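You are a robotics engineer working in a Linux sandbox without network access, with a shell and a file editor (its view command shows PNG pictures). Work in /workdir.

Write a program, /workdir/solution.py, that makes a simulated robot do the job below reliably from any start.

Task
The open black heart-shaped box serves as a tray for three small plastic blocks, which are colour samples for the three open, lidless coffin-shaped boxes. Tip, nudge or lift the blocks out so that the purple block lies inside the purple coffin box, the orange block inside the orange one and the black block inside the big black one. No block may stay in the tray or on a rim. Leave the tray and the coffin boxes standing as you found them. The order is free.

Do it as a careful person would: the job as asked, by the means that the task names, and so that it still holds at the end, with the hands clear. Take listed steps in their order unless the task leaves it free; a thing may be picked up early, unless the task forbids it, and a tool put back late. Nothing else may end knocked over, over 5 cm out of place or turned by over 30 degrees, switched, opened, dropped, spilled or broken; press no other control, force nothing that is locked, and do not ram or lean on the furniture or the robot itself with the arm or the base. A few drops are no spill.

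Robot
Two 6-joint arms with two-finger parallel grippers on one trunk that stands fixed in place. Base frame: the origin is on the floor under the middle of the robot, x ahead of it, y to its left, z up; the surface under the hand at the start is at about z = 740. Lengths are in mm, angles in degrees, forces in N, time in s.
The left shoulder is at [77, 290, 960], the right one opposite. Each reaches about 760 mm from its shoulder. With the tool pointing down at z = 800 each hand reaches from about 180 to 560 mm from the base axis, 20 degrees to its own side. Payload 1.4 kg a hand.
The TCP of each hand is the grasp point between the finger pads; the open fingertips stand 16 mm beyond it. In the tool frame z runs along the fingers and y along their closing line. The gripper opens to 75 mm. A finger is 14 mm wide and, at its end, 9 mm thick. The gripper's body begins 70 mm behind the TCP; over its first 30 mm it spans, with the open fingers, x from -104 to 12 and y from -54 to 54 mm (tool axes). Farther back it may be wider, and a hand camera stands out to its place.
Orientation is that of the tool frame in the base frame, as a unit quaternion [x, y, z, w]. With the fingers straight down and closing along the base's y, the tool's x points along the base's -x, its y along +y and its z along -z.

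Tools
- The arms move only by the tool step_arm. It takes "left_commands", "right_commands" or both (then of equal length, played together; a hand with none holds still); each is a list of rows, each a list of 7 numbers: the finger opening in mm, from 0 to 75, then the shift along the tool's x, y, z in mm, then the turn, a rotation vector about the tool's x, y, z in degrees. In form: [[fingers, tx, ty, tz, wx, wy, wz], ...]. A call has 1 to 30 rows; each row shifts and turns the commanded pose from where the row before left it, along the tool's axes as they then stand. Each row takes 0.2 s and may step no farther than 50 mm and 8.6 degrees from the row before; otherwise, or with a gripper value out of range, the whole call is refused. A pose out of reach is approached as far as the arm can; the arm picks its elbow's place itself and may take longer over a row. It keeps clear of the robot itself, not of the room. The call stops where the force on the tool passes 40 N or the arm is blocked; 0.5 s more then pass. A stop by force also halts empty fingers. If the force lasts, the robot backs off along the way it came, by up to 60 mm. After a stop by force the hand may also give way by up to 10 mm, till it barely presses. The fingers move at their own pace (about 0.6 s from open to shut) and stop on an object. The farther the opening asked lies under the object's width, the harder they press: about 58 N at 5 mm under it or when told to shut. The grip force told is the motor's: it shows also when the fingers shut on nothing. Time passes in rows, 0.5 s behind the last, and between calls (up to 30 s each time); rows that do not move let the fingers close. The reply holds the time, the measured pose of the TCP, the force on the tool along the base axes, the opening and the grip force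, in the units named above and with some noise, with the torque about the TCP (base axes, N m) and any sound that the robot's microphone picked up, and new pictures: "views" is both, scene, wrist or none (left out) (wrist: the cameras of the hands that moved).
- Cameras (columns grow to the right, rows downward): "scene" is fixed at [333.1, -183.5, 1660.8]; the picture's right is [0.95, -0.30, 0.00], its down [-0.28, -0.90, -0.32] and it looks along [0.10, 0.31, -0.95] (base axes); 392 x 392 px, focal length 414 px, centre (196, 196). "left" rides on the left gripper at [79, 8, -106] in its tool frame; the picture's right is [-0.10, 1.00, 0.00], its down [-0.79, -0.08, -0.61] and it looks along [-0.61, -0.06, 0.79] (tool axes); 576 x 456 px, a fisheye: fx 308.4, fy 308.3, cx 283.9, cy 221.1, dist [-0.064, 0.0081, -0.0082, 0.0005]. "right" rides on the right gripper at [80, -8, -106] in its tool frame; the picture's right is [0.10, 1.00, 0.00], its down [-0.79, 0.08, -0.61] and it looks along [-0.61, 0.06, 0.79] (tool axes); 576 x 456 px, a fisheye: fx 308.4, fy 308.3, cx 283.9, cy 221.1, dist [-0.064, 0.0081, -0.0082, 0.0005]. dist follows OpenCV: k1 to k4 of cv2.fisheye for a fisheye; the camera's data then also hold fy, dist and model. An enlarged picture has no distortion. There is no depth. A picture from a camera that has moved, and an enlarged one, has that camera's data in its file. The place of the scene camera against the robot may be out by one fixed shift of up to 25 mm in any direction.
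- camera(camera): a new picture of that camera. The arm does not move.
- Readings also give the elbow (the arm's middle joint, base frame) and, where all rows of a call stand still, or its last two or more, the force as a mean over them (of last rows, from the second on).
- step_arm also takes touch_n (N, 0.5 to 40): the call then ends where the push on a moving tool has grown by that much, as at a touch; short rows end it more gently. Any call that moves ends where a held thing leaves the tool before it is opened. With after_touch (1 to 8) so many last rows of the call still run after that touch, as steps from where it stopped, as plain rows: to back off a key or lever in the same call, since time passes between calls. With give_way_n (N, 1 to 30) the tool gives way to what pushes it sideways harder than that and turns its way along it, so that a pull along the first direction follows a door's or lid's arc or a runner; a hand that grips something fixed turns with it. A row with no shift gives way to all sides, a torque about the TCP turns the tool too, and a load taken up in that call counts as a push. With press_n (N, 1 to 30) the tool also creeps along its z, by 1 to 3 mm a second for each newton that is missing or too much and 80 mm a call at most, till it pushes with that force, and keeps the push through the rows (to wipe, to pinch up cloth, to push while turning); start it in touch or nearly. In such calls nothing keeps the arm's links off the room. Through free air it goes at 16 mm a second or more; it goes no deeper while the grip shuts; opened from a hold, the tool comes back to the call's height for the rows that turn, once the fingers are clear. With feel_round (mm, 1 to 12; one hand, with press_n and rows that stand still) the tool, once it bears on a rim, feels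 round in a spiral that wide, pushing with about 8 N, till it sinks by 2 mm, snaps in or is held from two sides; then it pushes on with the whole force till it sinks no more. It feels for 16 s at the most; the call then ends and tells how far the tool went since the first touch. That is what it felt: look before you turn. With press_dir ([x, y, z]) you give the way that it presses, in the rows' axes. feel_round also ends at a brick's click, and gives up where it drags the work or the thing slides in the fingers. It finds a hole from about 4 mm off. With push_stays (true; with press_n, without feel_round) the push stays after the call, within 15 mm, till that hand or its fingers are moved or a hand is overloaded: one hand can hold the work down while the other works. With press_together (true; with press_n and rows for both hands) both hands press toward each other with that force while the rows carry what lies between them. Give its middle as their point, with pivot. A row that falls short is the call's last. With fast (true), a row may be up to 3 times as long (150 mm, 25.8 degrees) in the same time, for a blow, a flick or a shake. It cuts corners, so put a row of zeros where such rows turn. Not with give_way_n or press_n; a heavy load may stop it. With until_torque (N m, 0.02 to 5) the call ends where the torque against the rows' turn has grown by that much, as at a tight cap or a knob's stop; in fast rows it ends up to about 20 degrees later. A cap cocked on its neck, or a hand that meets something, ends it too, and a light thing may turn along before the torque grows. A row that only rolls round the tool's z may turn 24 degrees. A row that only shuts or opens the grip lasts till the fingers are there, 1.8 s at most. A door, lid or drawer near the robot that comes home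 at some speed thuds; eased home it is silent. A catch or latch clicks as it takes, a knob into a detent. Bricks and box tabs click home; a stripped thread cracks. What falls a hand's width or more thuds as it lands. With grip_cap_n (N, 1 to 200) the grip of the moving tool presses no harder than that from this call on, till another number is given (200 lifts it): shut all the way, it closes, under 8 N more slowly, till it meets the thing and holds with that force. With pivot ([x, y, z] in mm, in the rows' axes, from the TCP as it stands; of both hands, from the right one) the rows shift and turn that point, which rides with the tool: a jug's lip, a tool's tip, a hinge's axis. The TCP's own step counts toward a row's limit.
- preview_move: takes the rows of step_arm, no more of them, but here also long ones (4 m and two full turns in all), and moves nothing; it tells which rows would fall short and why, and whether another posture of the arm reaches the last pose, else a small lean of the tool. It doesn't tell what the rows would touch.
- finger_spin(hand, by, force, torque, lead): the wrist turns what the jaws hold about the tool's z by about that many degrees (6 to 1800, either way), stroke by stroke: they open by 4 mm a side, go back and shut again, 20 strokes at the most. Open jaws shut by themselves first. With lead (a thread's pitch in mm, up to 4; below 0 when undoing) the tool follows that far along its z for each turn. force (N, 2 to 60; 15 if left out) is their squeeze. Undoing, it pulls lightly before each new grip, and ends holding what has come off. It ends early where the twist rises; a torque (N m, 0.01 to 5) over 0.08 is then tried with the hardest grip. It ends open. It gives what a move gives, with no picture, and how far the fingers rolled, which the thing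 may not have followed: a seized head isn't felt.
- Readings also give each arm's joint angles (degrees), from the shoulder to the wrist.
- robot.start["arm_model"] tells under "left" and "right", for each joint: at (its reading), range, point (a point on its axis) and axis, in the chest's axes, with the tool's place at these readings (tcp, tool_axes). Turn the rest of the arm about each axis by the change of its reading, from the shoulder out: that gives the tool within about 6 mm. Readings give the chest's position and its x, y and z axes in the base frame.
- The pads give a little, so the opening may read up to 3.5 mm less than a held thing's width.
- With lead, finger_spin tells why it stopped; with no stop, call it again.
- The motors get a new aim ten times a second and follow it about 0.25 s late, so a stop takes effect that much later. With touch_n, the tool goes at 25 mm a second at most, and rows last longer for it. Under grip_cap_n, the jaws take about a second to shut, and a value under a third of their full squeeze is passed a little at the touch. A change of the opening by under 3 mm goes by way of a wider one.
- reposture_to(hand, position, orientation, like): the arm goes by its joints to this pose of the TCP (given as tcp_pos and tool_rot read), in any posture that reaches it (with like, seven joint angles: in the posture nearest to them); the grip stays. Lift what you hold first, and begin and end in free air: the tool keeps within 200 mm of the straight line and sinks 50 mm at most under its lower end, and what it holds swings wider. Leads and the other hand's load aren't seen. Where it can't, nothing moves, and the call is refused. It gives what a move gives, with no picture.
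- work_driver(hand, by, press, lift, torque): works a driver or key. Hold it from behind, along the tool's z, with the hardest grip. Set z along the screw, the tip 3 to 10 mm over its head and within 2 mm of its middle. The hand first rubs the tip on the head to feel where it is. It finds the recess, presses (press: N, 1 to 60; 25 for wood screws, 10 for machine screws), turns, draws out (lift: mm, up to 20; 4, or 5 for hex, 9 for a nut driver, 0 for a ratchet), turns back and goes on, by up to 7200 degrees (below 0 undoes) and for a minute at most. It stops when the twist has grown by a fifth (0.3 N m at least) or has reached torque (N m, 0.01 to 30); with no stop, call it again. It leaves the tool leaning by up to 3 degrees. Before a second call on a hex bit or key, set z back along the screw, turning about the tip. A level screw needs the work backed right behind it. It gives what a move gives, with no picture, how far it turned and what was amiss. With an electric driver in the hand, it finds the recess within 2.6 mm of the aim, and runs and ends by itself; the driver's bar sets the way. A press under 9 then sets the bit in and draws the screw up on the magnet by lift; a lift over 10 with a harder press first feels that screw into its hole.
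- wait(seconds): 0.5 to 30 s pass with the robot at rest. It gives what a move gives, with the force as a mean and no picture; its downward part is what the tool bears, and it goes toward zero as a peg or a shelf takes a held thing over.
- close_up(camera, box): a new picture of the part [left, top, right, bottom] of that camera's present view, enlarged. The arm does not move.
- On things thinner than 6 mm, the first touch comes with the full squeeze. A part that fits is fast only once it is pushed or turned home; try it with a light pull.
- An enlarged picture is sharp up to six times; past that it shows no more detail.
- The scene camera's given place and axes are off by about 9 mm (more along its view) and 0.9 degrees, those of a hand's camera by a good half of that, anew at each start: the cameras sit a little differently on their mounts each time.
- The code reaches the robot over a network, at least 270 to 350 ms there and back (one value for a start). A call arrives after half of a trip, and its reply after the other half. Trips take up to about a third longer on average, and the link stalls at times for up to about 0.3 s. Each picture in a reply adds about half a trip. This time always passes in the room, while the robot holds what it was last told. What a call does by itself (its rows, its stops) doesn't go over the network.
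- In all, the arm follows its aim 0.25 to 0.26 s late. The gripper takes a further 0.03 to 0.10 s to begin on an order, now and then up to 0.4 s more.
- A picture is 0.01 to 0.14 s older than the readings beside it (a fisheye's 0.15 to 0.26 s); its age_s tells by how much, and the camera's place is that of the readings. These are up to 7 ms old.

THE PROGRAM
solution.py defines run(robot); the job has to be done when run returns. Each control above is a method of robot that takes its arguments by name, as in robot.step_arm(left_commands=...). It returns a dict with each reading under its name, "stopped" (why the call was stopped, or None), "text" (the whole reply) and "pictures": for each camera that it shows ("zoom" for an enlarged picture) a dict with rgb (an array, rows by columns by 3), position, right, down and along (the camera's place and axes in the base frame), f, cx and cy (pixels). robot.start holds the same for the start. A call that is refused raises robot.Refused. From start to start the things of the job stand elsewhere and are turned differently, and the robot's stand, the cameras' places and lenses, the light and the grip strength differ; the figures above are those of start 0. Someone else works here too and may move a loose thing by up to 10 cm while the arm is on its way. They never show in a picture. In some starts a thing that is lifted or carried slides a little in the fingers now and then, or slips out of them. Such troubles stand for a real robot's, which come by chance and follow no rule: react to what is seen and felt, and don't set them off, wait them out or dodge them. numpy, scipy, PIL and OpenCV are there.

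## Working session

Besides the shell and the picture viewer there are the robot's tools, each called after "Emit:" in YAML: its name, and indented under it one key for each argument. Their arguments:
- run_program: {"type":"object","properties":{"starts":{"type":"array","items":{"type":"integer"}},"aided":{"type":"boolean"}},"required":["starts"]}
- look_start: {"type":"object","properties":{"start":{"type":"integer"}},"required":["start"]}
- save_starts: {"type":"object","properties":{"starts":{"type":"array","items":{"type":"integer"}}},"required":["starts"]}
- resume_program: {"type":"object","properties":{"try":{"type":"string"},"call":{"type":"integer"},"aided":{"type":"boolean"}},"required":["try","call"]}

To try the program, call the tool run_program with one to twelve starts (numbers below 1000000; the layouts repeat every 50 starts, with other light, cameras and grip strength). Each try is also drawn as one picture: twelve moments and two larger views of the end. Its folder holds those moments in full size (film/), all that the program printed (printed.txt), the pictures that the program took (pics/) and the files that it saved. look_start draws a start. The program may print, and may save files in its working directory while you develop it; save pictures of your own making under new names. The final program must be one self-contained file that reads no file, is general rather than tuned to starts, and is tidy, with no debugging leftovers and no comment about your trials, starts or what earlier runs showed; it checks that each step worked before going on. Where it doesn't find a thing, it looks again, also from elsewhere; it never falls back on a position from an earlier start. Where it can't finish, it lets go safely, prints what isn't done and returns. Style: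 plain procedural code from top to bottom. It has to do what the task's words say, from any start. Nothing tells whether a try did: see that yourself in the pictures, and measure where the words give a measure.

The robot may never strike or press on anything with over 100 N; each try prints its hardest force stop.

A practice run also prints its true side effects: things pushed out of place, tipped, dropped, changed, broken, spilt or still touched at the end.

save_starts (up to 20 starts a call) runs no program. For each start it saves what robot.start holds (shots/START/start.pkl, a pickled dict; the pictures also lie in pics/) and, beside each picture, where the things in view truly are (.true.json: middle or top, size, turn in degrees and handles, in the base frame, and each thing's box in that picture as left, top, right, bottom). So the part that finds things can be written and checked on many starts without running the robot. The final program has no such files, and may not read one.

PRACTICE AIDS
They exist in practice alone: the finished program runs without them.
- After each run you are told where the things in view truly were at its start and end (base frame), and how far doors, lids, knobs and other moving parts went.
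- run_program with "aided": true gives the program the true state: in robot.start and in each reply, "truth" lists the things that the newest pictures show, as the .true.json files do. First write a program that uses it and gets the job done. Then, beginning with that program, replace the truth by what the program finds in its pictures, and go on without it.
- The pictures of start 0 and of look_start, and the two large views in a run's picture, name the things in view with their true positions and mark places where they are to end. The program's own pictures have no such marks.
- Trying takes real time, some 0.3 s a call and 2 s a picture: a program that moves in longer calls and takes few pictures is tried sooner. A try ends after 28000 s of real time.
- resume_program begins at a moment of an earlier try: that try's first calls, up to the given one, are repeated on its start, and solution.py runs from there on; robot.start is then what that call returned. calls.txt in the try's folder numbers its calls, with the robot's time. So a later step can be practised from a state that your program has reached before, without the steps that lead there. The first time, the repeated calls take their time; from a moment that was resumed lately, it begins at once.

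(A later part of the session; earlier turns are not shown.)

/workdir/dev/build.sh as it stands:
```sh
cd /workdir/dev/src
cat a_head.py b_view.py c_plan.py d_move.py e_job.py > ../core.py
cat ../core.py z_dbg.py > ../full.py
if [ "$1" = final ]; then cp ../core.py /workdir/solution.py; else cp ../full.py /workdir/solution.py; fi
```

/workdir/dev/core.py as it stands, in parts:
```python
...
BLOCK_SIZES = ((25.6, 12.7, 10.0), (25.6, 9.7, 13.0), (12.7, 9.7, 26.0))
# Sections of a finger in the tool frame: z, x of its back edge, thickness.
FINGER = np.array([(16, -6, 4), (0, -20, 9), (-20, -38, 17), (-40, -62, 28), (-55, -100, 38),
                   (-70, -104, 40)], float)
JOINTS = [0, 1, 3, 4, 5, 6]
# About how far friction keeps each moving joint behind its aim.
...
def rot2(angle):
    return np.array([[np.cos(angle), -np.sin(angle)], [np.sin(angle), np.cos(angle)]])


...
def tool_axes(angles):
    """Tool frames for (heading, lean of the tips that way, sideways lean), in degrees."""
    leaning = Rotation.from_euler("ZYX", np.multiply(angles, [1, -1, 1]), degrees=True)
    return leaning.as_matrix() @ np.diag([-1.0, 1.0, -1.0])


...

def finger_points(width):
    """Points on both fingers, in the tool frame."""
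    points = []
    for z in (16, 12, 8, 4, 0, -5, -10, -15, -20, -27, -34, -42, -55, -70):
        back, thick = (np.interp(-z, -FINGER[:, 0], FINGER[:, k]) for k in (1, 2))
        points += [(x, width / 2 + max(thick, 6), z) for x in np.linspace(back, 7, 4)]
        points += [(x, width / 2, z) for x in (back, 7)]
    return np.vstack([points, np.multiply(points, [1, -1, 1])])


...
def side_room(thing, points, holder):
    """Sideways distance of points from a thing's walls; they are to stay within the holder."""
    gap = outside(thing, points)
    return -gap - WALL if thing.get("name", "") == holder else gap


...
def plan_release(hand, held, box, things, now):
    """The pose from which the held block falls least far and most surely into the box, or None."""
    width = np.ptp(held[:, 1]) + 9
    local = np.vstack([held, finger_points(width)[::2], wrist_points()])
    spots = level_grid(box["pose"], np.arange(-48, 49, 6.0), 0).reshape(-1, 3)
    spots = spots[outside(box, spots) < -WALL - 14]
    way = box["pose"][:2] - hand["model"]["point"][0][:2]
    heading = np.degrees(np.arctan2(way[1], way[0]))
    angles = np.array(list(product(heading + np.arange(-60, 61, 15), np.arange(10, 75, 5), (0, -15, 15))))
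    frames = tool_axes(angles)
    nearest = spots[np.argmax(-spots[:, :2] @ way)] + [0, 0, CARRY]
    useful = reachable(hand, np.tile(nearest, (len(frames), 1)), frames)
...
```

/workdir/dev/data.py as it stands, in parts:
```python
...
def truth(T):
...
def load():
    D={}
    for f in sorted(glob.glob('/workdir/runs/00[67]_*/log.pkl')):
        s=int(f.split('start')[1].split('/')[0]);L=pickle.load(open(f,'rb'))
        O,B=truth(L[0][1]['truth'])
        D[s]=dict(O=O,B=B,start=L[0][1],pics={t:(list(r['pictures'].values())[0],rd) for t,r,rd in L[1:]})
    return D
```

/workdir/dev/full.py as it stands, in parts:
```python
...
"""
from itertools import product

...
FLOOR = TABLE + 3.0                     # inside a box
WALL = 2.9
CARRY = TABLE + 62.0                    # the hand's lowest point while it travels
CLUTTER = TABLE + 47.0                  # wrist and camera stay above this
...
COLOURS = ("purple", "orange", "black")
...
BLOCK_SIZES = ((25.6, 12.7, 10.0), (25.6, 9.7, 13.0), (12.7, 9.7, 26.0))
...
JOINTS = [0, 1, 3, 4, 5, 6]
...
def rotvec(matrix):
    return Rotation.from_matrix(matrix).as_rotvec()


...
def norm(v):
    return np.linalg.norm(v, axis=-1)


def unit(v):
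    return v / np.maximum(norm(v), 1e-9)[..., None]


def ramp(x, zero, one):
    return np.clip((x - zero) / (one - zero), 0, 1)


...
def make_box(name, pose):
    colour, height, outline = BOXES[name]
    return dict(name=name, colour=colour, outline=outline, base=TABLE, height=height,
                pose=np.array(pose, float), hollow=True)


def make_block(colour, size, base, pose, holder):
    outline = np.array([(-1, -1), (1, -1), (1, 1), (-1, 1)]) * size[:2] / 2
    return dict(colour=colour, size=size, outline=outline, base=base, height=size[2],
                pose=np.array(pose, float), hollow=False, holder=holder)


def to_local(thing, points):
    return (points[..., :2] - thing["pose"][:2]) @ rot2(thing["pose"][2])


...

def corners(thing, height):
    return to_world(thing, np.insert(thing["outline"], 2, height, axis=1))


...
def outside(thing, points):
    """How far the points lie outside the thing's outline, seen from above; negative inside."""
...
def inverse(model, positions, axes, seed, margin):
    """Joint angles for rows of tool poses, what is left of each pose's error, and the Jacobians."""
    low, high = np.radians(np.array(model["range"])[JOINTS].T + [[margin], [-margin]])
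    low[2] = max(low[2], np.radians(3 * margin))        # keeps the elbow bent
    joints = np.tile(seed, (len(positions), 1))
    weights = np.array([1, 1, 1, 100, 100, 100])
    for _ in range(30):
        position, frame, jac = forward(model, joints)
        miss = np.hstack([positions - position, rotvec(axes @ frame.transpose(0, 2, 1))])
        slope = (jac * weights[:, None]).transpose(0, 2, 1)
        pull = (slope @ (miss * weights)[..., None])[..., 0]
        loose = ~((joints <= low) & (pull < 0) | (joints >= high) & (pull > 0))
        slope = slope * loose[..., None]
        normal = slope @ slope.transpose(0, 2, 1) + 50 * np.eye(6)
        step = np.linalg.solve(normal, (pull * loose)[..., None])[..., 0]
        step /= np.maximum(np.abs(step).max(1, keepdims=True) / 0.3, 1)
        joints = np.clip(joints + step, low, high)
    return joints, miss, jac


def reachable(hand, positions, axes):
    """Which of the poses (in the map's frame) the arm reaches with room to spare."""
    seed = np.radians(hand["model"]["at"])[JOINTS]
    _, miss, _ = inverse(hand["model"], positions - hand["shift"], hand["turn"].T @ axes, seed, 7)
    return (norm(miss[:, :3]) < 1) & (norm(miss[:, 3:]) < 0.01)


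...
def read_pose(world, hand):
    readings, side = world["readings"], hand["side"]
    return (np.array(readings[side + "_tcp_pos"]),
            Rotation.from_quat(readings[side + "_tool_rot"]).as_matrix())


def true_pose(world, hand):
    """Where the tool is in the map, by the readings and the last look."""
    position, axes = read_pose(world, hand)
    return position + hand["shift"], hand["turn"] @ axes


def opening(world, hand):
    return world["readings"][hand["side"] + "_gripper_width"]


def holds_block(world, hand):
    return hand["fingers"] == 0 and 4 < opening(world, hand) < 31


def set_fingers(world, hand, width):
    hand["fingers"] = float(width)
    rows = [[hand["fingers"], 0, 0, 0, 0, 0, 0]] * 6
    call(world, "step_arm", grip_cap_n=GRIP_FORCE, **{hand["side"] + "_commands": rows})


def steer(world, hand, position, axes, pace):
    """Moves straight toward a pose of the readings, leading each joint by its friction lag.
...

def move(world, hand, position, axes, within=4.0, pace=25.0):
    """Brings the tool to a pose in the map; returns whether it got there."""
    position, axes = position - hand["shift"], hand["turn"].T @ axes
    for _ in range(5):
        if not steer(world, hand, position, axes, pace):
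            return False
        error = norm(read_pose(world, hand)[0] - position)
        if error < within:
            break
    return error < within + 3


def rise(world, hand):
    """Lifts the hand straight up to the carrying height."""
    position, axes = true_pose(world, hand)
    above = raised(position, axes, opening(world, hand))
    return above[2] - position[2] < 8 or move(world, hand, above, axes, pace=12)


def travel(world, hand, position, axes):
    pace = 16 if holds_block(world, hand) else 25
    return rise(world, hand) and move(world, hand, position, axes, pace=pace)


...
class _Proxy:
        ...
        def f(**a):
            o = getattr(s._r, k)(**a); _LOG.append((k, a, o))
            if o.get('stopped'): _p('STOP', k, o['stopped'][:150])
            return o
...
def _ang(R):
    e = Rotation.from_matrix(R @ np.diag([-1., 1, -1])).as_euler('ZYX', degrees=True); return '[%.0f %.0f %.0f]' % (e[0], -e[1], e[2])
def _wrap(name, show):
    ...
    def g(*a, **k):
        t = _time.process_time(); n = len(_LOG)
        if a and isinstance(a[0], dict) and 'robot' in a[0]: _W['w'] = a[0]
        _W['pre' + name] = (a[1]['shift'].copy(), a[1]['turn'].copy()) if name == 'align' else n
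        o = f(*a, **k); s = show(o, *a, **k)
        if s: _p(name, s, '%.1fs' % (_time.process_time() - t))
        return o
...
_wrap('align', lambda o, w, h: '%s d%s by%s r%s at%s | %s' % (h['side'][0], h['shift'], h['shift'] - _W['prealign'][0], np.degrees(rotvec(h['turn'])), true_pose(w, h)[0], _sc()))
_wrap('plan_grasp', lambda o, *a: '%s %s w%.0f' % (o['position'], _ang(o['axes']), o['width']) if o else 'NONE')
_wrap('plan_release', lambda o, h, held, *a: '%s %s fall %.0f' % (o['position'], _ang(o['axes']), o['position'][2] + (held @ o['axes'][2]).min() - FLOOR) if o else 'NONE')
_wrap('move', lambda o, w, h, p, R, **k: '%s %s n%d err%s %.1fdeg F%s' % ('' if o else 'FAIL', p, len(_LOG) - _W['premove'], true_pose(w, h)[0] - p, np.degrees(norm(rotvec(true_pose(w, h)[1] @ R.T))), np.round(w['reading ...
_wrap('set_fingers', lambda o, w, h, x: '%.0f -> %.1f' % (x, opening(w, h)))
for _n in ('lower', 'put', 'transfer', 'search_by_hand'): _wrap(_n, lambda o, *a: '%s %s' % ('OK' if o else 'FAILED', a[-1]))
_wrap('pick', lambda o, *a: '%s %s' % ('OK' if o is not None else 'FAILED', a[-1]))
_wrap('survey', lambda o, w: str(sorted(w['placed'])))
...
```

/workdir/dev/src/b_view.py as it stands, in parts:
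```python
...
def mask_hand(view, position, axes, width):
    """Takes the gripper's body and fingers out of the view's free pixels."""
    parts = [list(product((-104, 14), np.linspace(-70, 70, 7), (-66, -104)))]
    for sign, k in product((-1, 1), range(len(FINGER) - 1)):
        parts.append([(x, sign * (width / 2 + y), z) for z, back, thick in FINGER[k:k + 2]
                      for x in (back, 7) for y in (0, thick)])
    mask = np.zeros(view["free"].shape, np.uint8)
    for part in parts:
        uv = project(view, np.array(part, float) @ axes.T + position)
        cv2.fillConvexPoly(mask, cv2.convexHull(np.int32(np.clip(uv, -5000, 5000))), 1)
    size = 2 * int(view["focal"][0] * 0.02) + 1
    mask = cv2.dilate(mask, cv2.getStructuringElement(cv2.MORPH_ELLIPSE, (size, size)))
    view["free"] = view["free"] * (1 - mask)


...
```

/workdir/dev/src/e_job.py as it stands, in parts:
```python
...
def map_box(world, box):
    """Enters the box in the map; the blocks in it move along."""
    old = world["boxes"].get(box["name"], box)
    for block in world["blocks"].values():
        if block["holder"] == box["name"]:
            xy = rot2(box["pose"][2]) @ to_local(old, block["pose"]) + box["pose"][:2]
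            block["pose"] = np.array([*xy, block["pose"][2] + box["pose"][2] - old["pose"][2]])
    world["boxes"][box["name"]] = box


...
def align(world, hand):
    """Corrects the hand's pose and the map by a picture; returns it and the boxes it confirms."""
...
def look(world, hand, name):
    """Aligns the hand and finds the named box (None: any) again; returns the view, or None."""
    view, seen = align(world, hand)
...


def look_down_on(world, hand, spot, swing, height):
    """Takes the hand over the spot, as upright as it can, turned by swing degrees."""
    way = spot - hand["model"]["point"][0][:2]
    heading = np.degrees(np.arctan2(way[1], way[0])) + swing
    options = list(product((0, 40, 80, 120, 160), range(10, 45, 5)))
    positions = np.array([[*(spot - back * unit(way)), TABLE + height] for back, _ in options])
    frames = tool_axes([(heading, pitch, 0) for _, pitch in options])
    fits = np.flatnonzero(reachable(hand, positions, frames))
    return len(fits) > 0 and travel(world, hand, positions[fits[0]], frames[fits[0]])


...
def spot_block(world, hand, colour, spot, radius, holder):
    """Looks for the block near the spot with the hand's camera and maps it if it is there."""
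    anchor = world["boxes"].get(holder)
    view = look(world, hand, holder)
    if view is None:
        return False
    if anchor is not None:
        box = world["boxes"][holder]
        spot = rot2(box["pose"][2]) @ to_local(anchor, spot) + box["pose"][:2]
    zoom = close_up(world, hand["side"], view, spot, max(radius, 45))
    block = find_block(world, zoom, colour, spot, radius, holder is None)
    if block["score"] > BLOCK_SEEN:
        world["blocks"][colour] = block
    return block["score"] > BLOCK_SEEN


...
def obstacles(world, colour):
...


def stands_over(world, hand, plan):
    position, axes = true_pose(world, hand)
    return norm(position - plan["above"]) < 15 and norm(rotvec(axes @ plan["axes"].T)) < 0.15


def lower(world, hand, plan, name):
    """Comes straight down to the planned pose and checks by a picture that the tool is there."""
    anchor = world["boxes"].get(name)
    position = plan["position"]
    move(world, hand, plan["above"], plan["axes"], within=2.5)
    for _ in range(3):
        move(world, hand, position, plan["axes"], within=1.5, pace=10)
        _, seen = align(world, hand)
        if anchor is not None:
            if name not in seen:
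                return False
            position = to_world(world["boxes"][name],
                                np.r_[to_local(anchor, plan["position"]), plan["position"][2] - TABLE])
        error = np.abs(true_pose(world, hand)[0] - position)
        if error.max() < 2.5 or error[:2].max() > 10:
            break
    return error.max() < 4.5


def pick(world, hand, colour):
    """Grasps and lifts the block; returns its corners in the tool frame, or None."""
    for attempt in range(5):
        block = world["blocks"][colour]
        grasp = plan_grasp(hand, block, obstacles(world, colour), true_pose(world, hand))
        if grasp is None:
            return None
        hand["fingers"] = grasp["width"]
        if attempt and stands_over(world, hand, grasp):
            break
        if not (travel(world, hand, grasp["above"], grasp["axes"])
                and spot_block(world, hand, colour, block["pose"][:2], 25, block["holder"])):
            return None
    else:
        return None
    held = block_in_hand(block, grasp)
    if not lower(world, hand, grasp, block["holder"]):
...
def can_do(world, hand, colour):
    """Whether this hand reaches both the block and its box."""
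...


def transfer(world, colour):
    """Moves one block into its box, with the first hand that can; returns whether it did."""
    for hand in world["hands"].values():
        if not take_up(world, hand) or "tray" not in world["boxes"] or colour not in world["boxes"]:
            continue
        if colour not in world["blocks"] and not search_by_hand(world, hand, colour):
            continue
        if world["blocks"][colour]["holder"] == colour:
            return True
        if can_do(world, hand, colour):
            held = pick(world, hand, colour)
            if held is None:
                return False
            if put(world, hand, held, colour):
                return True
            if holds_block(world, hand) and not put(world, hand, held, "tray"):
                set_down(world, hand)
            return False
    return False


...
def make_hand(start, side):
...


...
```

```bash
cd /workdir/dev; python - <<'E'
s=open('src/a_head.py').read()
a=s.index('# Sections of a finger');b=s.index('JOINTS =')
s=s[:a]+'''# Sections of a finger in the tool frame: z, x of its back edge, thickness there and in front.
FINGER = np.array([(16, -7, 6, 6), (11, -11, 8, 8), (5.5, -21, 11, 9), (0, -31, 16.5, 10.5),
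                   (-6, -38, 18, 12.5), (-20, -56, 23, 19), (-55, -100, 38, 38), (-70, -104, 40, 40)])
FINGER_FRONT = 8.5
'''+s[b:]
open('src/a_head.py','w').write(s)
s=open('src/b_view.py').read()
s=s.replace("""        parts.append([(x, sign * (width / 2 + y), z) for z, back, thick in FINGER[k:k + 2]
                      for x in (back, 7) for y in (0, thick)])""","""        parts.append([(x, sign * (width / 2 + y), z) for z, back, _, thick in FINGER[k:k + 2]
                      for x in (back, FINGER_FRONT) for y in (0, thick)])""")
s=s.replace('''view["focal"][0] * 0.02)''','''view["focal"][0] * 0.012)''')
open('src/b_view.py','w').write(s)
s=open('src/c_plan.py').read()
a=s.index('    for z in (16, 12');b=s.index('    return np.vstack([points')
s=s[:a]+'''    for z in (16, 11, 8, 5.5, 3, 0, -3, -6, -10, -15, -20, -27, -34, -42, -55, -70):
        back, behind, ahead = (np.interp(-z, -FINGER[:, 0], FINGER[:, k]) for k in (1, 2, 3))
        points += [*np.linspace((back, width / 2 + behind, z), (FINGER_FRONT, width / 2 + ahead, z), 3),
                   (back, width / 2, z), (FINGER_FRONT, width / 2, z)]
'''+s[b:]
s=s.replace("finger_points(width)[::2]","finger_points(width)")
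open('src/c_plan.py','w').write(s)
E
sh build.sh; cat > t11.py <<'E'
from core import *
import pickle
np.set_printoptions(precision=1,suppress=True,linewidth=200)
S=pickle.load(open('s009.pkl','rb'))[15];B=S['blocks'];T=S['boxes']['tray']
def room(block,things,yaw,pitch,roll,spare,sh,span):
    axes=tool_axes([yaw,pitch,roll]);f=finger_points(span+spare)@axes.T
    xy=block['pose'][:2]-(axes@[1,0,11])[:2]+rot2(np.radians(yaw))@sh;p=np.r_[xy,744-f[:,2].min()]+f;o=[spare/2-abs(sh[1])]
    for t in things:
        b=side_room(t,p,'tray');v=p[:,2]-t['base']-t['height'];o.append(np.where(np.minimum(b,v)>0,np.hypot(b,v),np.maximum(b,v)).min())
    return min(o)
for c,others in(('black','purple orange'),('black',''),('purple','black orange'),('purple','orange'),('orange','black purple'),('orange','purple')):
    print(c,'with',others);things=[T]+[B[k] for k in others.split()];y=np.degrees(B[c]['pose'][2])-180
    for roll in (0,8 if c=='purple' else -8):
        print('   roll',roll,end=' ')
        for pitch in(10,20,25,30,35,40,45):
            r=max((room(B[c],things,y+dy,pitch,roll,sp,np.array([a,l]),12.7),dy,sp,a,l) for dy in (0,) for sp in(8,10,12,14,16) for a in(-7,-3.5,0,3.5) for l in(-2,0,2))
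            print('| %d: %.1f sp%d %.0f,%d'%(pitch,r[0],*r[2:]),end=' ')
        print()
E
OMP_NUM_THREADS=1 python t11.py
```

```text
black with purple orange
   roll 0 | 10: 4.0 sp8 -4,0 | 20: 2.6 sp8 4,0 | 25: 1.7 sp8 4,-2 | 30: -0.5 sp8 4,-2 | 35: -2.3 sp8 4,-2 | 40: -3.9 sp8 4,-2 | 45: -5.4 sp8 4,-2 
   roll -8 | 10: 2.6 sp8 4,0 | 20: 0.8 sp8 4,-2 | 25: -0.8 sp8 4,-2 | 30: -2.2 sp8 4,-2 | 35: -3.8 sp8 4,-2 | 40: -5.0 sp8 4,-2 | 45: -6.3 sp8 4,-2 
black with 
   roll 0 | 10: 5.0 sp14 0,-2 | 20: 3.1 sp12 4,-2 | 25: 1.7 sp8 4,-2 | 30: -0.5 sp8 4,-2 | 35: -2.3 sp8 4,-2 | 40: -3.9 sp8 4,-2 | 45: -5.4 sp8 4,-2 
   roll -8 | 10: 3.2 sp12 4,-2 | 20: 0.8 sp8 4,-2 | 25: -0.8 sp8 4,-2 | 30: -2.2 sp8 4,-2 | 35: -3.8 sp8 4,-2 | 40: -5.0 sp8 4,-2 | 45: -6.3 sp8 4,-2 
purple with black orange
   roll 0 | 10: -3.5 sp8 -7,-2 | 20: 1.0 sp8 -7,-2 | 25: 1.2 sp8 -4,-2 | 30: 1.2 sp8 0,-2 | 35: 1.8 sp8 4,-2 | 40: 0.3 sp8 4,-2 | 45: -2.6 sp12 4,-2 
   roll 8 | 10: -1.2 sp16 -7,-2 | 20: 1.7 sp10 -4,-2 | 25: 4.3 sp16 -4,-2 | 30: 4.3 sp14 0,-2 | 35: 4.1 sp14 4,-2 | 40: 2.9 sp10 4,-2 | 45: 2.0 sp8 4,-2 
purple with orange
   roll 0 | 10: -3.5 sp8 -7,-2 | 20: 1.0 sp8 -7,-2 | 25: 1.2 sp8 -4,-2 | 30: 1.2 sp8 0,-2 | 35: 1.8 sp8 4,-2 | 40: 0.3 sp8 4,-2 | 45: -2.6 sp12 4,-2 
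   roll 8 | 10: -1.2 sp16 -7,-2 | 20: 4.0 sp14 -7,-2 | 25: 4.8 sp14 -4,-2 | 30: 4.5 sp14 -4,-2 | 35: 4.1 sp14 4,-2 | 40: 2.9 sp10 4,-2 | 45: 2.0 sp8 4,-2 
orange with black purple
   roll 0 | 10: -4.4 sp8 -7,2 | 20: -0.7 sp8 -7,2 | 25: 1.0 sp12 -7,2 | 30: 0.3 sp8 -4,2 | 35: 0.9 sp8 0,2 | 40: 0.3 sp10 4,2 | 45: -2.6 sp14 4,2 
   roll -8 | 10: -5.5 sp10 -7,0 | 20: 0.2 sp8 -7,-2 | 25: 1.6 sp8 -7,-2 | 30: 2.5 sp10 -7,0 | 35: 2.8 sp8 -4,0 | 40: 2.0 sp8 0,2 | 45: 2.3 sp8 4,0 
orange with purple
   roll 0 | 10: -4.4 sp8 -7,2 | 20: -0.7 sp8 -7,2 | 25: 1.0 sp12 -7,2 | 30: 0.3 sp8 -4,2 | 35: 0.9 sp8 0,2 | 40: 0.3 sp10 4,2 | 45: -2.6 sp14 4,2 
   roll -8 | 10: -5.5 sp10 -7,0 | 20: 0.2 sp8 -7,-2 | 25: 1.6 sp8 -7,-2 | 30: 3.1 sp8 -7,0 | 35: 2.8 sp8 -4,0 | 40: 2.0 sp8 0,2 | 45: 2.3 sp8 4,0 
```

```bash
cd /workdir/dev; python - <<'E'
s=open('src/c_plan.py').read()
s=s.replace("""        step /= np.maximum(np.abs(step).max(1, keepdims=True) / 0.3, 1)
""","""        if np.abs(step).max() < 2e-4:
            break
        step /= np.maximum(np.abs(step).max(1, keepdims=True) / 0.4, 1)
""").replace("for _ in range(30):","for _ in range(16):")
a=s.index('def reachable(')
s=s[:a]+'''def shortfall(hand, positions, axes):
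    """By about how many mm the arm misses each pose of the map if it keeps off its limits."""
    seed = np.radians(hand["model"]["at"])[JOINTS]
    _, miss, _ = inverse(hand["model"], positions - hand["shift"], hand["turn"].T @ axes, seed, 6)
    return np.maximum(norm(miss * [1, 1, 1, 100, 100, 100]) - 0.3, 0)


def finger_outline():
    """Points on the finger that stands on the tool's +y side, with the gripper shut."""
    points = []
    for z in (16, 11, 8, 5.5, 3, 0, -3, -6, -10, -15, -20, -27, -34, -42, -55, -70):
        back, behind, ahead = (np.interp(-z, -FINGER[:, 0], FINGER[:, k]) for k in (1, 2, 3))
        points += [*np.linspace((back, behind, z), (FINGER_FRONT, ahead, z), 3),
                   *np.linspace((back, 0, z), (FINGER_FRONT, 0, z), 4 if z > 5 else 2)]
    return np.array(points)


FINGER_POINTS = finger_outline()
PAD_POINTS = np.array([(x, 0, z) for x in range(-11, 7, 2) for z in range(15, 2, -2) if x > z - 22])
WRIST_POINTS = np.array([*product((-104, -46, 12), (-54, 0, 54), (-70, -100)),      # body
                         *product((72, 102), (-24, 24), (-98, -132))], float)       # camera


def both_fingers(points, widths):
    """Points of one finger, on both fingers at each of the openings."""
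    one = points + np.multiply.outer(widths, [[0, 0.5, 0]])
    return np.concatenate([one, one * [1, -1, 1]], -2)


def turned(points, axes):
    return points @ np.swapaxes(axes, -1, -2)


def raised(positions, axes):
    """The tool positions, raised till fingertips and camera are at the carrying height."""
    lowest = turned(np.vstack([both_fingers(FINGER_POINTS[:7], 20), WRIST_POINTS]), axes)[..., 2].min(-1)
    return positions + np.multiply.outer(np.maximum(CARRY - lowest - positions[..., 2], 0), [0, 0, 1])


def side_room(thing, points, holder):
    """Sideways distance of points from a thing's walls; they are to stay within the holder."""
    gap = outside(thing, points)
    return -gap - WALL if thing.get("name", "") == holder else gap


def best_pose(hand, judge, low, high):
    """Searches the settings between low and high for the cheapest pose that the arm reaches.

    judge turns rows of settings into costs, tool positions, tool axes and openings.
    """
    rng = np.random.default_rng(0)
    settings = rng.uniform(low, high, (700, len(low)))
    for stage in range(9):
        costs, positions, axes, widths = judge(settings)
        above = raised(positions, axes)
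        short = shortfall(hand, positions, axes) + shortfall(hand, above, axes)
        order = np.argsort(costs + short + 3 * (short > 0))[:25]
        if stage == 2 and short[order].min() > 10:
            return None
        jitter = rng.normal(size=(200, len(low))) * (0.7 * settings[order].std(0) + 0.01 * (high - low))
        settings = np.vstack([settings[order], np.clip(settings[rng.choice(order, 200)] + jitter, low, high)])
    k = order[short[order] == 0][:1]
    if not len(k):
        return None
    return dict(cost=costs[k[0]], position=positions[k[0]], axes=axes[k[0]], width=float(widths[k[0]]),
                above=above[k[0]])


def judge_grasps(block, things, now, quarter, settings):
    """Rates grasps by the room round the fingers and by the pads' hold on the block.

    A row of settings holds heading, lean and sideways lean (degrees), the shifts along and across
    the block, the fingertips' height and how much wider than the block the fingers stand.
    """
    span, length = block["size"][1 - quarter % 2], block["size"][quarter % 2]
    heading = block["pose"][2] + quarter * np.pi / 2
    axes = tool_axes(settings[:, :3] + [np.degrees(heading), 0, 0])
    widths = span + settings[:, 6]
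    fingers = turned(both_fingers(FINGER_POINTS, widths), axes)
    top = block["base"] + block["height"]
    positions = np.column_stack([
        block["pose"][:2] + settings[:, 3:5] @ rot2(heading).T - (axes @ [1, 0, 11])[:, :2],
        max(block["base"], top - 13) + settings[:, 5] - fingers[..., 2].min(1)])
    points = positions[:, None] + np.concatenate([fingers, turned(WRIST_POINTS, axes)], 1)
    room = points[:, -len(WRIST_POINTS):, 2].min(1) - CLUTTER + 5
    for thing in (block, *things):
        beside = side_room(thing, points, block["holder"])
        over = points[..., 2] - thing["base"] - thing["height"]
        gap = np.where(np.minimum(beside, over) > 0, np.hypot(beside, over), np.maximum(beside, over))
        room = np.minimum(room, gap.min(1))
    pads = positions[:, None] + turned(both_fingers(PAD_POINTS, span), axes)
    along = (pads[..., :2] - block["pose"][:2]) @ rot2(heading)[:, 0]
    touching = ramp(np.abs(along), length / 2 + 1, length / 2 - 1) * ramp(pads[..., 2], top + 1, top - 1)
    area = 4 * touching.reshape(len(pads), 2, -1).sum(2).min(1)
    costs = (-np.minimum(room, 7) + 150 / (area + 5) + 30 * ramp(area, 20, 0) + 0.04 * span
             + ((settings[:, [0, 1, 2, 3]] - [0, 15, 0, 0]) / [20, 30, 12, 12]) ** 2 @ np.ones(4)
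             + 0.02 * settings[:, 6] + 0.5 * norm(rotvec(axes @ now.T)))
    return costs, positions, axes, widths


def plan_grasp(hand, block, things, now):
    """The best grasp of the block, with the block's corners in the tool frame as "held"; or None."""
    low, high = np.array([(-22, -15, -14, -14, -3.5, 1, 7), (22, 50, 14, 14, 3.5, 3.5, 20)])
    plans = [(best_pose(hand, partial(judge_grasps, block, things, now, quarter), low, high), quarter)
             for quarter in range(4)]
    plans = [(plan, quarter) for plan, quarter in plans if plan and plan["cost"] < 10]
    if not plans:
        return None
    plan, quarter = min(plans, key=lambda item: item[0]["cost"])
    middle = np.array([*block["pose"][:2], block["base"] + block["height"] / 2])
    middle = (middle - plan["position"]) @ plan["axes"] * [1, 0, 1]
    up = unit(plan["axes"][2] * [1, 0, 1])
    sides = (np.cross(up, [0, 1, 0]) * block["size"][quarter % 2],
             (0, block["size"][1 - quarter % 2], 0), up * block["height"])
    return dict(plan, held=middle + np.array(list(product((-0.5, 0.5), repeat=3))) @ sides)


def judge_releases(held, box, things, now, heading, settings):
    """Rates releases by how far the block falls and how well it lies within the box's walls.

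    A row of settings holds heading, lean and sideways lean (degrees) and the place in the box.
    """
    axes = tool_axes(settings[:, :3] + [heading, 0, 0])
    width = np.ptp(held[:, 1]) + 8
    shape = turned(np.vstack([held, both_fingers(FINGER_POINTS, width), WRIST_POINTS]), axes)
    xy = box["pose"][:2] + settings[:, 3:] @ rot2(box["pose"][2]).T - shape[:, :8, :2].mean(1)
    points = xy[:, None] + shape[..., :2]
    level = np.full(points.shape[:2], FLOOR + 5)
    level[:, -len(WRIST_POINTS):] = CLUTTER
    for thing in things:
        beside = np.maximum(side_room(thing, points, box["name"]), 0)
        over = thing["base"] + thing["height"] + np.sqrt(np.maximum(6 ** 2 - beside ** 2, 0))
        level = np.where(beside < 6, np.maximum(level, over), level)
    positions = np.column_stack([xy, (level - shape[..., 2]).max(1)])
    fall = positions[:, 2] + shape[:, :8, 2].min(1) - FLOOR
    room = side_room(box, points[:, :8], box["name"]).min(1)
    costs = (0.12 * fall - 0.5 * np.minimum(room, 14) + 4 * np.maximum(5 - room, 0)
             + ((settings[:, 1:3] - [20, 0]) / [35, 14]) ** 2 @ np.ones(2) + 1.5 * norm(rotvec(axes @ now.T)))
    return costs, positions, axes, np.full(len(costs), width)


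def plan_release(hand, held, box, things, now):
    """The best pose in which to let go of the held block over or in the box, or None."""
    way = box["pose"][:2] - hand["model"]["point"][0][:2]
    judge = partial(judge_releases, held, box, things, now, np.degrees(np.arctan2(way[1], way[0])))
    plan = best_pose(hand, judge, np.array([-70, 0, -25, -25, -45]), np.array([70, 70, 25, 25, 45]))
    return plan if plan and plan["cost"] < 16 else None


'''
open('src/c_plan.py','w').write(s)
s=open('src/a_head.py').read()
s=s.replace("from itertools import product","from functools import partial\nfrom itertools import product")
open('src/a_head.py','w').write(s)
s=open('src/d_move.py').read()
s=s.replace("raised(position, axes, opening(world, hand))","raised(position, axes)")
a=s.index('def move(');b=s.index('def rise(')
s=s[:a]+'''def move(world, hand, position, axes, within=4.0, pace=25.0):
    """Brings the tool to a pose in the map; returns whether it got there.

    It does not push on where something holds the tool up.
    """
    position, axes = position - hand["shift"], hand["turn"].T @ axes
    held_up = 0
    for _ in range(5):
        if not steer(world, hand, position, axes, pace):
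            return False
        error = read_pose(world, hand)[0] - position
        held_up = held_up + 1 if error[2] > 4 and position[2] + hand["shift"][2] < CARRY else 0
        if norm(error) < within or held_up == 2:
            break
    return norm(error) < within + 3


'''+s[b:]
open('src/d_move.py','w').write(s)
s=open('src/e_job.py').read()
s=s.replace("fits = np.flatnonzero(reachable(hand, positions, frames))","fits = np.flatnonzero(shortfall(hand, positions, frames) == 0)")
a=s.index('def stands_over(');b=s.index('def transfer(')
s=s[:a]+'''def stands_over(world, hand, plan):
    position, axes = true_pose(world, hand)
    return norm(position - plan["above"]) < 20 and norm(rotvec(axes @ plan["axes"].T)) < 0.3


def lower(world, hand, plan, name, stops, within):
    """Comes straight down to the planned pose in the named box (None: outside the boxes).

    At each of the stops (mm over the pose) a picture tells where the tool and the box truly are.
    Returns whether the tool has got there.
    """
    anchor, position = world["boxes"].get(name), plan["position"]
    move(world, hand, plan["above"], plan["axes"], within=2.5)
    for height in (*stops, 0, 0):
        move(world, hand, position + [0, 0, height], plan["axes"], within=0.7 * within, pace=8)
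        _, seen = align(world, hand)
        if anchor is not None:
            if name not in seen:
                return False
            position = np.r_[carried_along(anchor, world["boxes"][name], plan["position"]), position[2]]
        error = true_pose(world, hand)[0] - position - [0, 0, height]
        if norm(error[:2]) > 9 or error[2] > 6:
            return False
        if height == 0 and np.abs(error).max() < within:
            return True
        if height > 0 and norm(error[:2]) > 0.7 * within:
            move(world, hand, position + [0, 0, height], plan["axes"], within=0.7 * within, pace=8)
    return np.abs(error).max() < within + 2


def pick(world, hand, colour, grasp):
    """Grasps and lifts the block; returns its corners in the tool frame, or None."""
    for _ in range(3):
        block, hand["fingers"] = world["blocks"][colour], grasp["width"]
        if not travel(world, hand, grasp["above"], grasp["axes"]):
            return None
        if not spot_block(world, hand, colour, block["pose"][:2], 25, block["holder"]):
            return None
        block = world["blocks"][colour]
        grasp = plan_grasp(hand, block, obstacles(world, colour), true_pose(world, hand)[1])
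        if grasp is None:
            return None
        if stands_over(world, hand, grasp):
            break
    set_fingers(world, hand, grasp["width"])
    if not lower(world, hand, grasp, block["holder"], [15], 2.5):
        return None
    set_fingers(world, hand, 0)
    if not holds_block(world, hand):
        set_fingers(world, hand, grasp["width"])
        return None
    del world["blocks"][colour]
    rise(world, hand)
    return grasp["held"] if holds_block(world, hand) else None


def put(world, hand, held, name):
    """Carries the held block into the named box and lets go; returns whether it did."""
    looked = False
    for _ in range(8):
        if not holds_block(world, hand):
            return False
        release = plan_release(hand, held, world["boxes"][name], obstacles(world, None),
                               true_pose(world, hand)[1])
        if release is None:
            return False
        if looked and stands_over(world, hand, release):
            if lower(world, hand, release, name, [], 4) and holds_block(world, hand):
                set_fingers(world, hand, release["width"])
                rise(world, hand)
                return True
            looked = False
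        elif travel(world, hand, release["above"], release["axes"]):
            looked = look(world, hand, name) is not None
            if not looked and look_down_on(world, hand, world["boxes"]["tray"]["pose"][:2], 0, 110):
                if look(world, hand, name) is None:
                    return False
    return False


'''+s[b:]
s=s.replace('''        if can_do(world, hand, colour):
            held = pick(world, hand, colour)
''','''        things, axes = obstacles(world, colour), true_pose(world, hand)[1]
        grasp = plan_grasp(hand, world["blocks"][colour], things, axes)
        if grasp and plan_release(hand, grasp["held"], world["boxes"][colour], things, axes):
            held = pick(world, hand, colour, grasp)
''')
s=s.replace('''            xy = rot2(box["pose"][2]) @ to_local(old, block["pose"]) + box["pose"][:2]
''','''            xy = carried_along(old, box, block["pose"])
''').replace('''        box = world["boxes"][holder]
        spot = rot2(box["pose"][2]) @ to_local(anchor, spot) + box["pose"][:2]
''','''        spot = carried_along(anchor, world["boxes"][holder], spot)
''')
open('src/e_job.py','w').write(s)
s=open('src/a_head.py').read()
s=s.replace('''def corners(''','''def carried_along(old, new, point):
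    """Where a point of a box lies, seen from above, once the box has gone from old to new."""
    return rot2(new["pose"][2]) @ to_local(old, point) + new["pose"][:2]


def corners(''')
open('src/a_head.py','w').write(s)
s=open('src/z_dbg.py').read()
s=s.replace("""_wrap('plan_grasp', lambda o, *a: '%s %s w%.0f' % (o['position'], _ang(o['axes']), o['width']) if o else 'NONE')""",
"""def _room(o, b, things):
    p = o['position'] + both_fingers(FINGER_POINTS, o['width']) @ o['axes'].T; r = []
    for t in (b, *things):
        s = side_room(t, p, b['holder']); v = p[:, 2] - t['base'] - t['height']; r.append(np.where(np.minimum(s, v) > 0, np.hypot(s, v), np.maximum(s, v)).min())
    return 'room %.1f %.1f tip %.1f held %s cost %.1f' % (r[0], min(r[1:]), p[:, 2].min() - b['base'], o['held'].mean(0)[::2], o['cost'])
_wrap('plan_grasp', lambda o, h, b, t, n: '%s %s w%.0f %s' % (o['position'], _ang(o['axes']), o['width'], _room(o, b, t)) if o else 'NONE')""")
s=s.replace("""'%s %s fall %.0f' % (o['position'], _ang(o['axes']),""","""'%s %s cost %.1f fall %.0f' % (o['position'], _ang(o['axes']), o['cost'],""")
s=s.replace("% ('OK' if o else 'FAILED', a[-1]))","% ('OK' if o else 'FAILED', [x for x in a if isinstance(x, str)]))").replace("% ('OK' if o is not None else 'FAILED', a[-1]))","% ('OK' if o is not None else 'FAILED', a[2]))")
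open('src/z_dbg.py','w').write(s)
E
sh build.sh; cat > t12.py <<'E'
from full import *
import full,pickle,sys
from data import truth
import json
full._W.update(echo=1,w=dict(readings={}))
for s in eval(sys.argv[1]):
    st=pickle.load(open('/workdir/shots/%d/start.pkl'%s,'rb'));T=[]
    import glob
    for f in glob.glob('/workdir/shots/%d/**/*.true.json'%s,recursive=True):
        t=json.load(open(f));T+=t['things'] if isinstance(t,dict) else t
    O,_=truth(T);boxes={k:make_box(k,[*t['centre'][:2],np.radians(t['yaw'])]) for k,t in O.items()};tr=boxes['tray'];y=tr['pose'][2]+np.pi/2
    B={c:make_block(c,BLOCK_SIZES[0],FLOOR,[*(tr['pose'][:2]+rot2(y)@uv),y],'tray') for c,uv in(('purple',(19.8,18.4)),('orange',(19.8,-21.2)),('black',(-9.9,-1.4)))}
    h=make_hand(st,'left');print(s,tr['pose'])
    for c in COLOURS:
        b=B.pop(c);th=[*boxes.values(),*B.values()];g=plan_grasp(h,b,th,tool_axes([-35,15,0]))
        if g and c in boxes: plan_release(h,g['held'],boxes[c],th,g['axes'])
E
OMP_NUM_THREADS=1 python t12.py "(0,33,27)"
```

```text
0 [496.   43.   -2.4]
0|0 plan_grasp [513.1  45.4 763.4] [-39 24 4] w29 room 4.1 4.1 tip 1.1 held [-2.6 18.2] cost 0.1 8.0s
0|0 plan_release [591.7 116.1 791.2] [-39 22 3] cost -3.7 fall 26 2.3s
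0|0 plan_grasp [488.7  22.3 762.7] [-52 26 -2] w20 room 2.7 2.7 tip 1.0 held [-3.  17.8] cost 1.1 7.6s
0|0 plan_release [360.6 -43.7 787. ] [-60 11 -1] cost -4.2 fall 19 1.6s
0|0 plan_grasp [489.3  46.7 763. ] [-41 12 2] w29 room 7.1 6.8 tip 2.0 held [ 5.5 14.2] cost -3.7 6.9s
0|0 plan_release [602.1 -50.8 776.5] [-33 39 -1] cost -5.0 fall 9 2.3s
33 [567.   43.   -2.4]
0|0 plan_grasp [585.9  45.7 763.5] [-43 26 5] w27 room 4.4 4.3 tip 1.0 held [-0.9 17.8] cost 0.0 9.7s
0|0 plan_release [653.9 144.3 790.9] [-41 34 0] cost -3.4 fall 27 2.5s
0|0 plan_grasp [560.1  22.2 762.8] [-52 26 -2] w20 room 2.5 2.4 tip 1.1 held [-2.6 17.7] cost 1.4 9.1s
0|0 plan_release [439.2 -66.7 779.1] [-39 13 1] cost -2.4 fall 12 2.3s
0|0 plan_grasp [562.2  45.2 762.6] [-42 19 2] w26 room 6.3 6.3 tip 1.0 held [ 9.3 12.3] cost -2.7 9.1s
0|0 plan_release [663.6 -28.3 803.8] [-39 50 3] cost -1.2 fall 35 2.5s
27 [570.   31.   -1.6]
0|0 plan_grasp [582.6  45.2 763.8] [0 28 5] w29 room 4.5 4.4 tip 1.2 held [ 0.9 17.6] cost 0.5 9.0s
0|0 plan_release [589.2 151.4 791. ] [5 17 1] cost -3.9 fall 24 2.5s
0|0 plan_grasp [578.5  11.5 763. ] [-5 27 -4] w20 room 2.9 2.8 tip 1.0 held [-3.3 18.6] cost 1.6 8.9s
0|0 plan_release [ 535.4 -141.7  789.1] [-39 40 -1] cost -2.6 fall 26 2.5s
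0|0 plan_grasp [564.2  29.5 762.7] [-8 22 -0] w25 room 5.2 5.2 tip 1.6 held [ 9.2 12.1] cost -1.1 8.7s
0|0 plan_release [702.5  57.9 800.4] [-16 49 -2] cost -1.7 fall 32 2.5s
```

Emit:
run_program:
  starts: [27]

```text
start 27: the program ran to its end; ended at 961 s after 413 calls; force stops 0; side effects: none; picture: runs/011_start27/film.png
truly, at the start (base frame, mm): broken-off print support middle [560.0, 30.0, 748.0], turned 0.0 degrees; coffin box middle [705.0, 29.0, 759.0], turned 0.0 degrees; broken-off print support middle [590.0, 50.0, 748.0], turned 0.0 degrees; small coffin box middle [579.0, 153.0, 755.0], turned -90.0 degrees; broken-off print support middle [590.0, 10.0, 748.0], turned 0.0 degrees; small coffin box middle [557.0, -160.0, 755.0], turned 48.0 degrees; heart box middle [570.0, 31.0, 761.0], turned -90.0 degrees; ghost earrings on card middle [585.0, 293.0, 747.0], turned -90.0 degrees; sticky note pack middle [610.0, 246.0, 744.0], turned -90.0 degrees
truly, at the end (base frame, mm): broken-off print support middle [594.0, 20.0, 749.0], turned -13.0 degrees; coffin box middle [680.0, 51.0, 759.0], turned 12.0 degrees; broken-off print support middle [593.0, 151.0, 748.0], turned 4.0 degrees; small coffin box middle [579.0, 153.0, 755.0], turned -90.0 degrees; broken-off print support middle [546.0, -155.0, 748.0], turned -34.0 degrees; small coffin box middle [557.0, -160.0, 755.0], turned 48.0 degrees; ghost earrings on card middle [585.0, 293.0, 747.0], turned -90.0 degrees; sticky note pack middle [610.0, 246.0, 744.0], turned -90.0 degrees; printed zip pouch middle [605.0, 506.0, 756.0]
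truly, parts that move: tuck of the large white mailer box turns from 0 (shut) to 90 (open) degrees: 86 at the start, 86 to 86 on the way, 86 at the end; pill case lid turns from 0 (shut) to 115 (open) degrees: -0 at the start, -0 to -0 on the way, -0 at the end; lid of the large white mailer box turns from 0 (shut) to 205 (open) degrees: 192.4 at the start, 192.4 to 192.4 on the way, 192.4 at the end; right dust flap of the large white mailer box turns from 0 (shut) to 200 (open) degrees: 125 at the start, 125 to 125 on the way, 125 at the end
The purple block is seen in its coffin box.
The orange block is seen in its coffin box.
Not done: the black block is not in its coffin box.
fails: ['pick FAILED black 3.1s', "transfer FAILED ['black'] 14.1", "lower FAILED ['tray'] 1.1s", 'pick FAILED black 11.8s', "transfer FAILED ['black'] 23.0", "lower FAILED ['black'] 1.1s", "lower FAILED ['black'] 2.5s", "put FAILED ['black'] 33.3s"]
```

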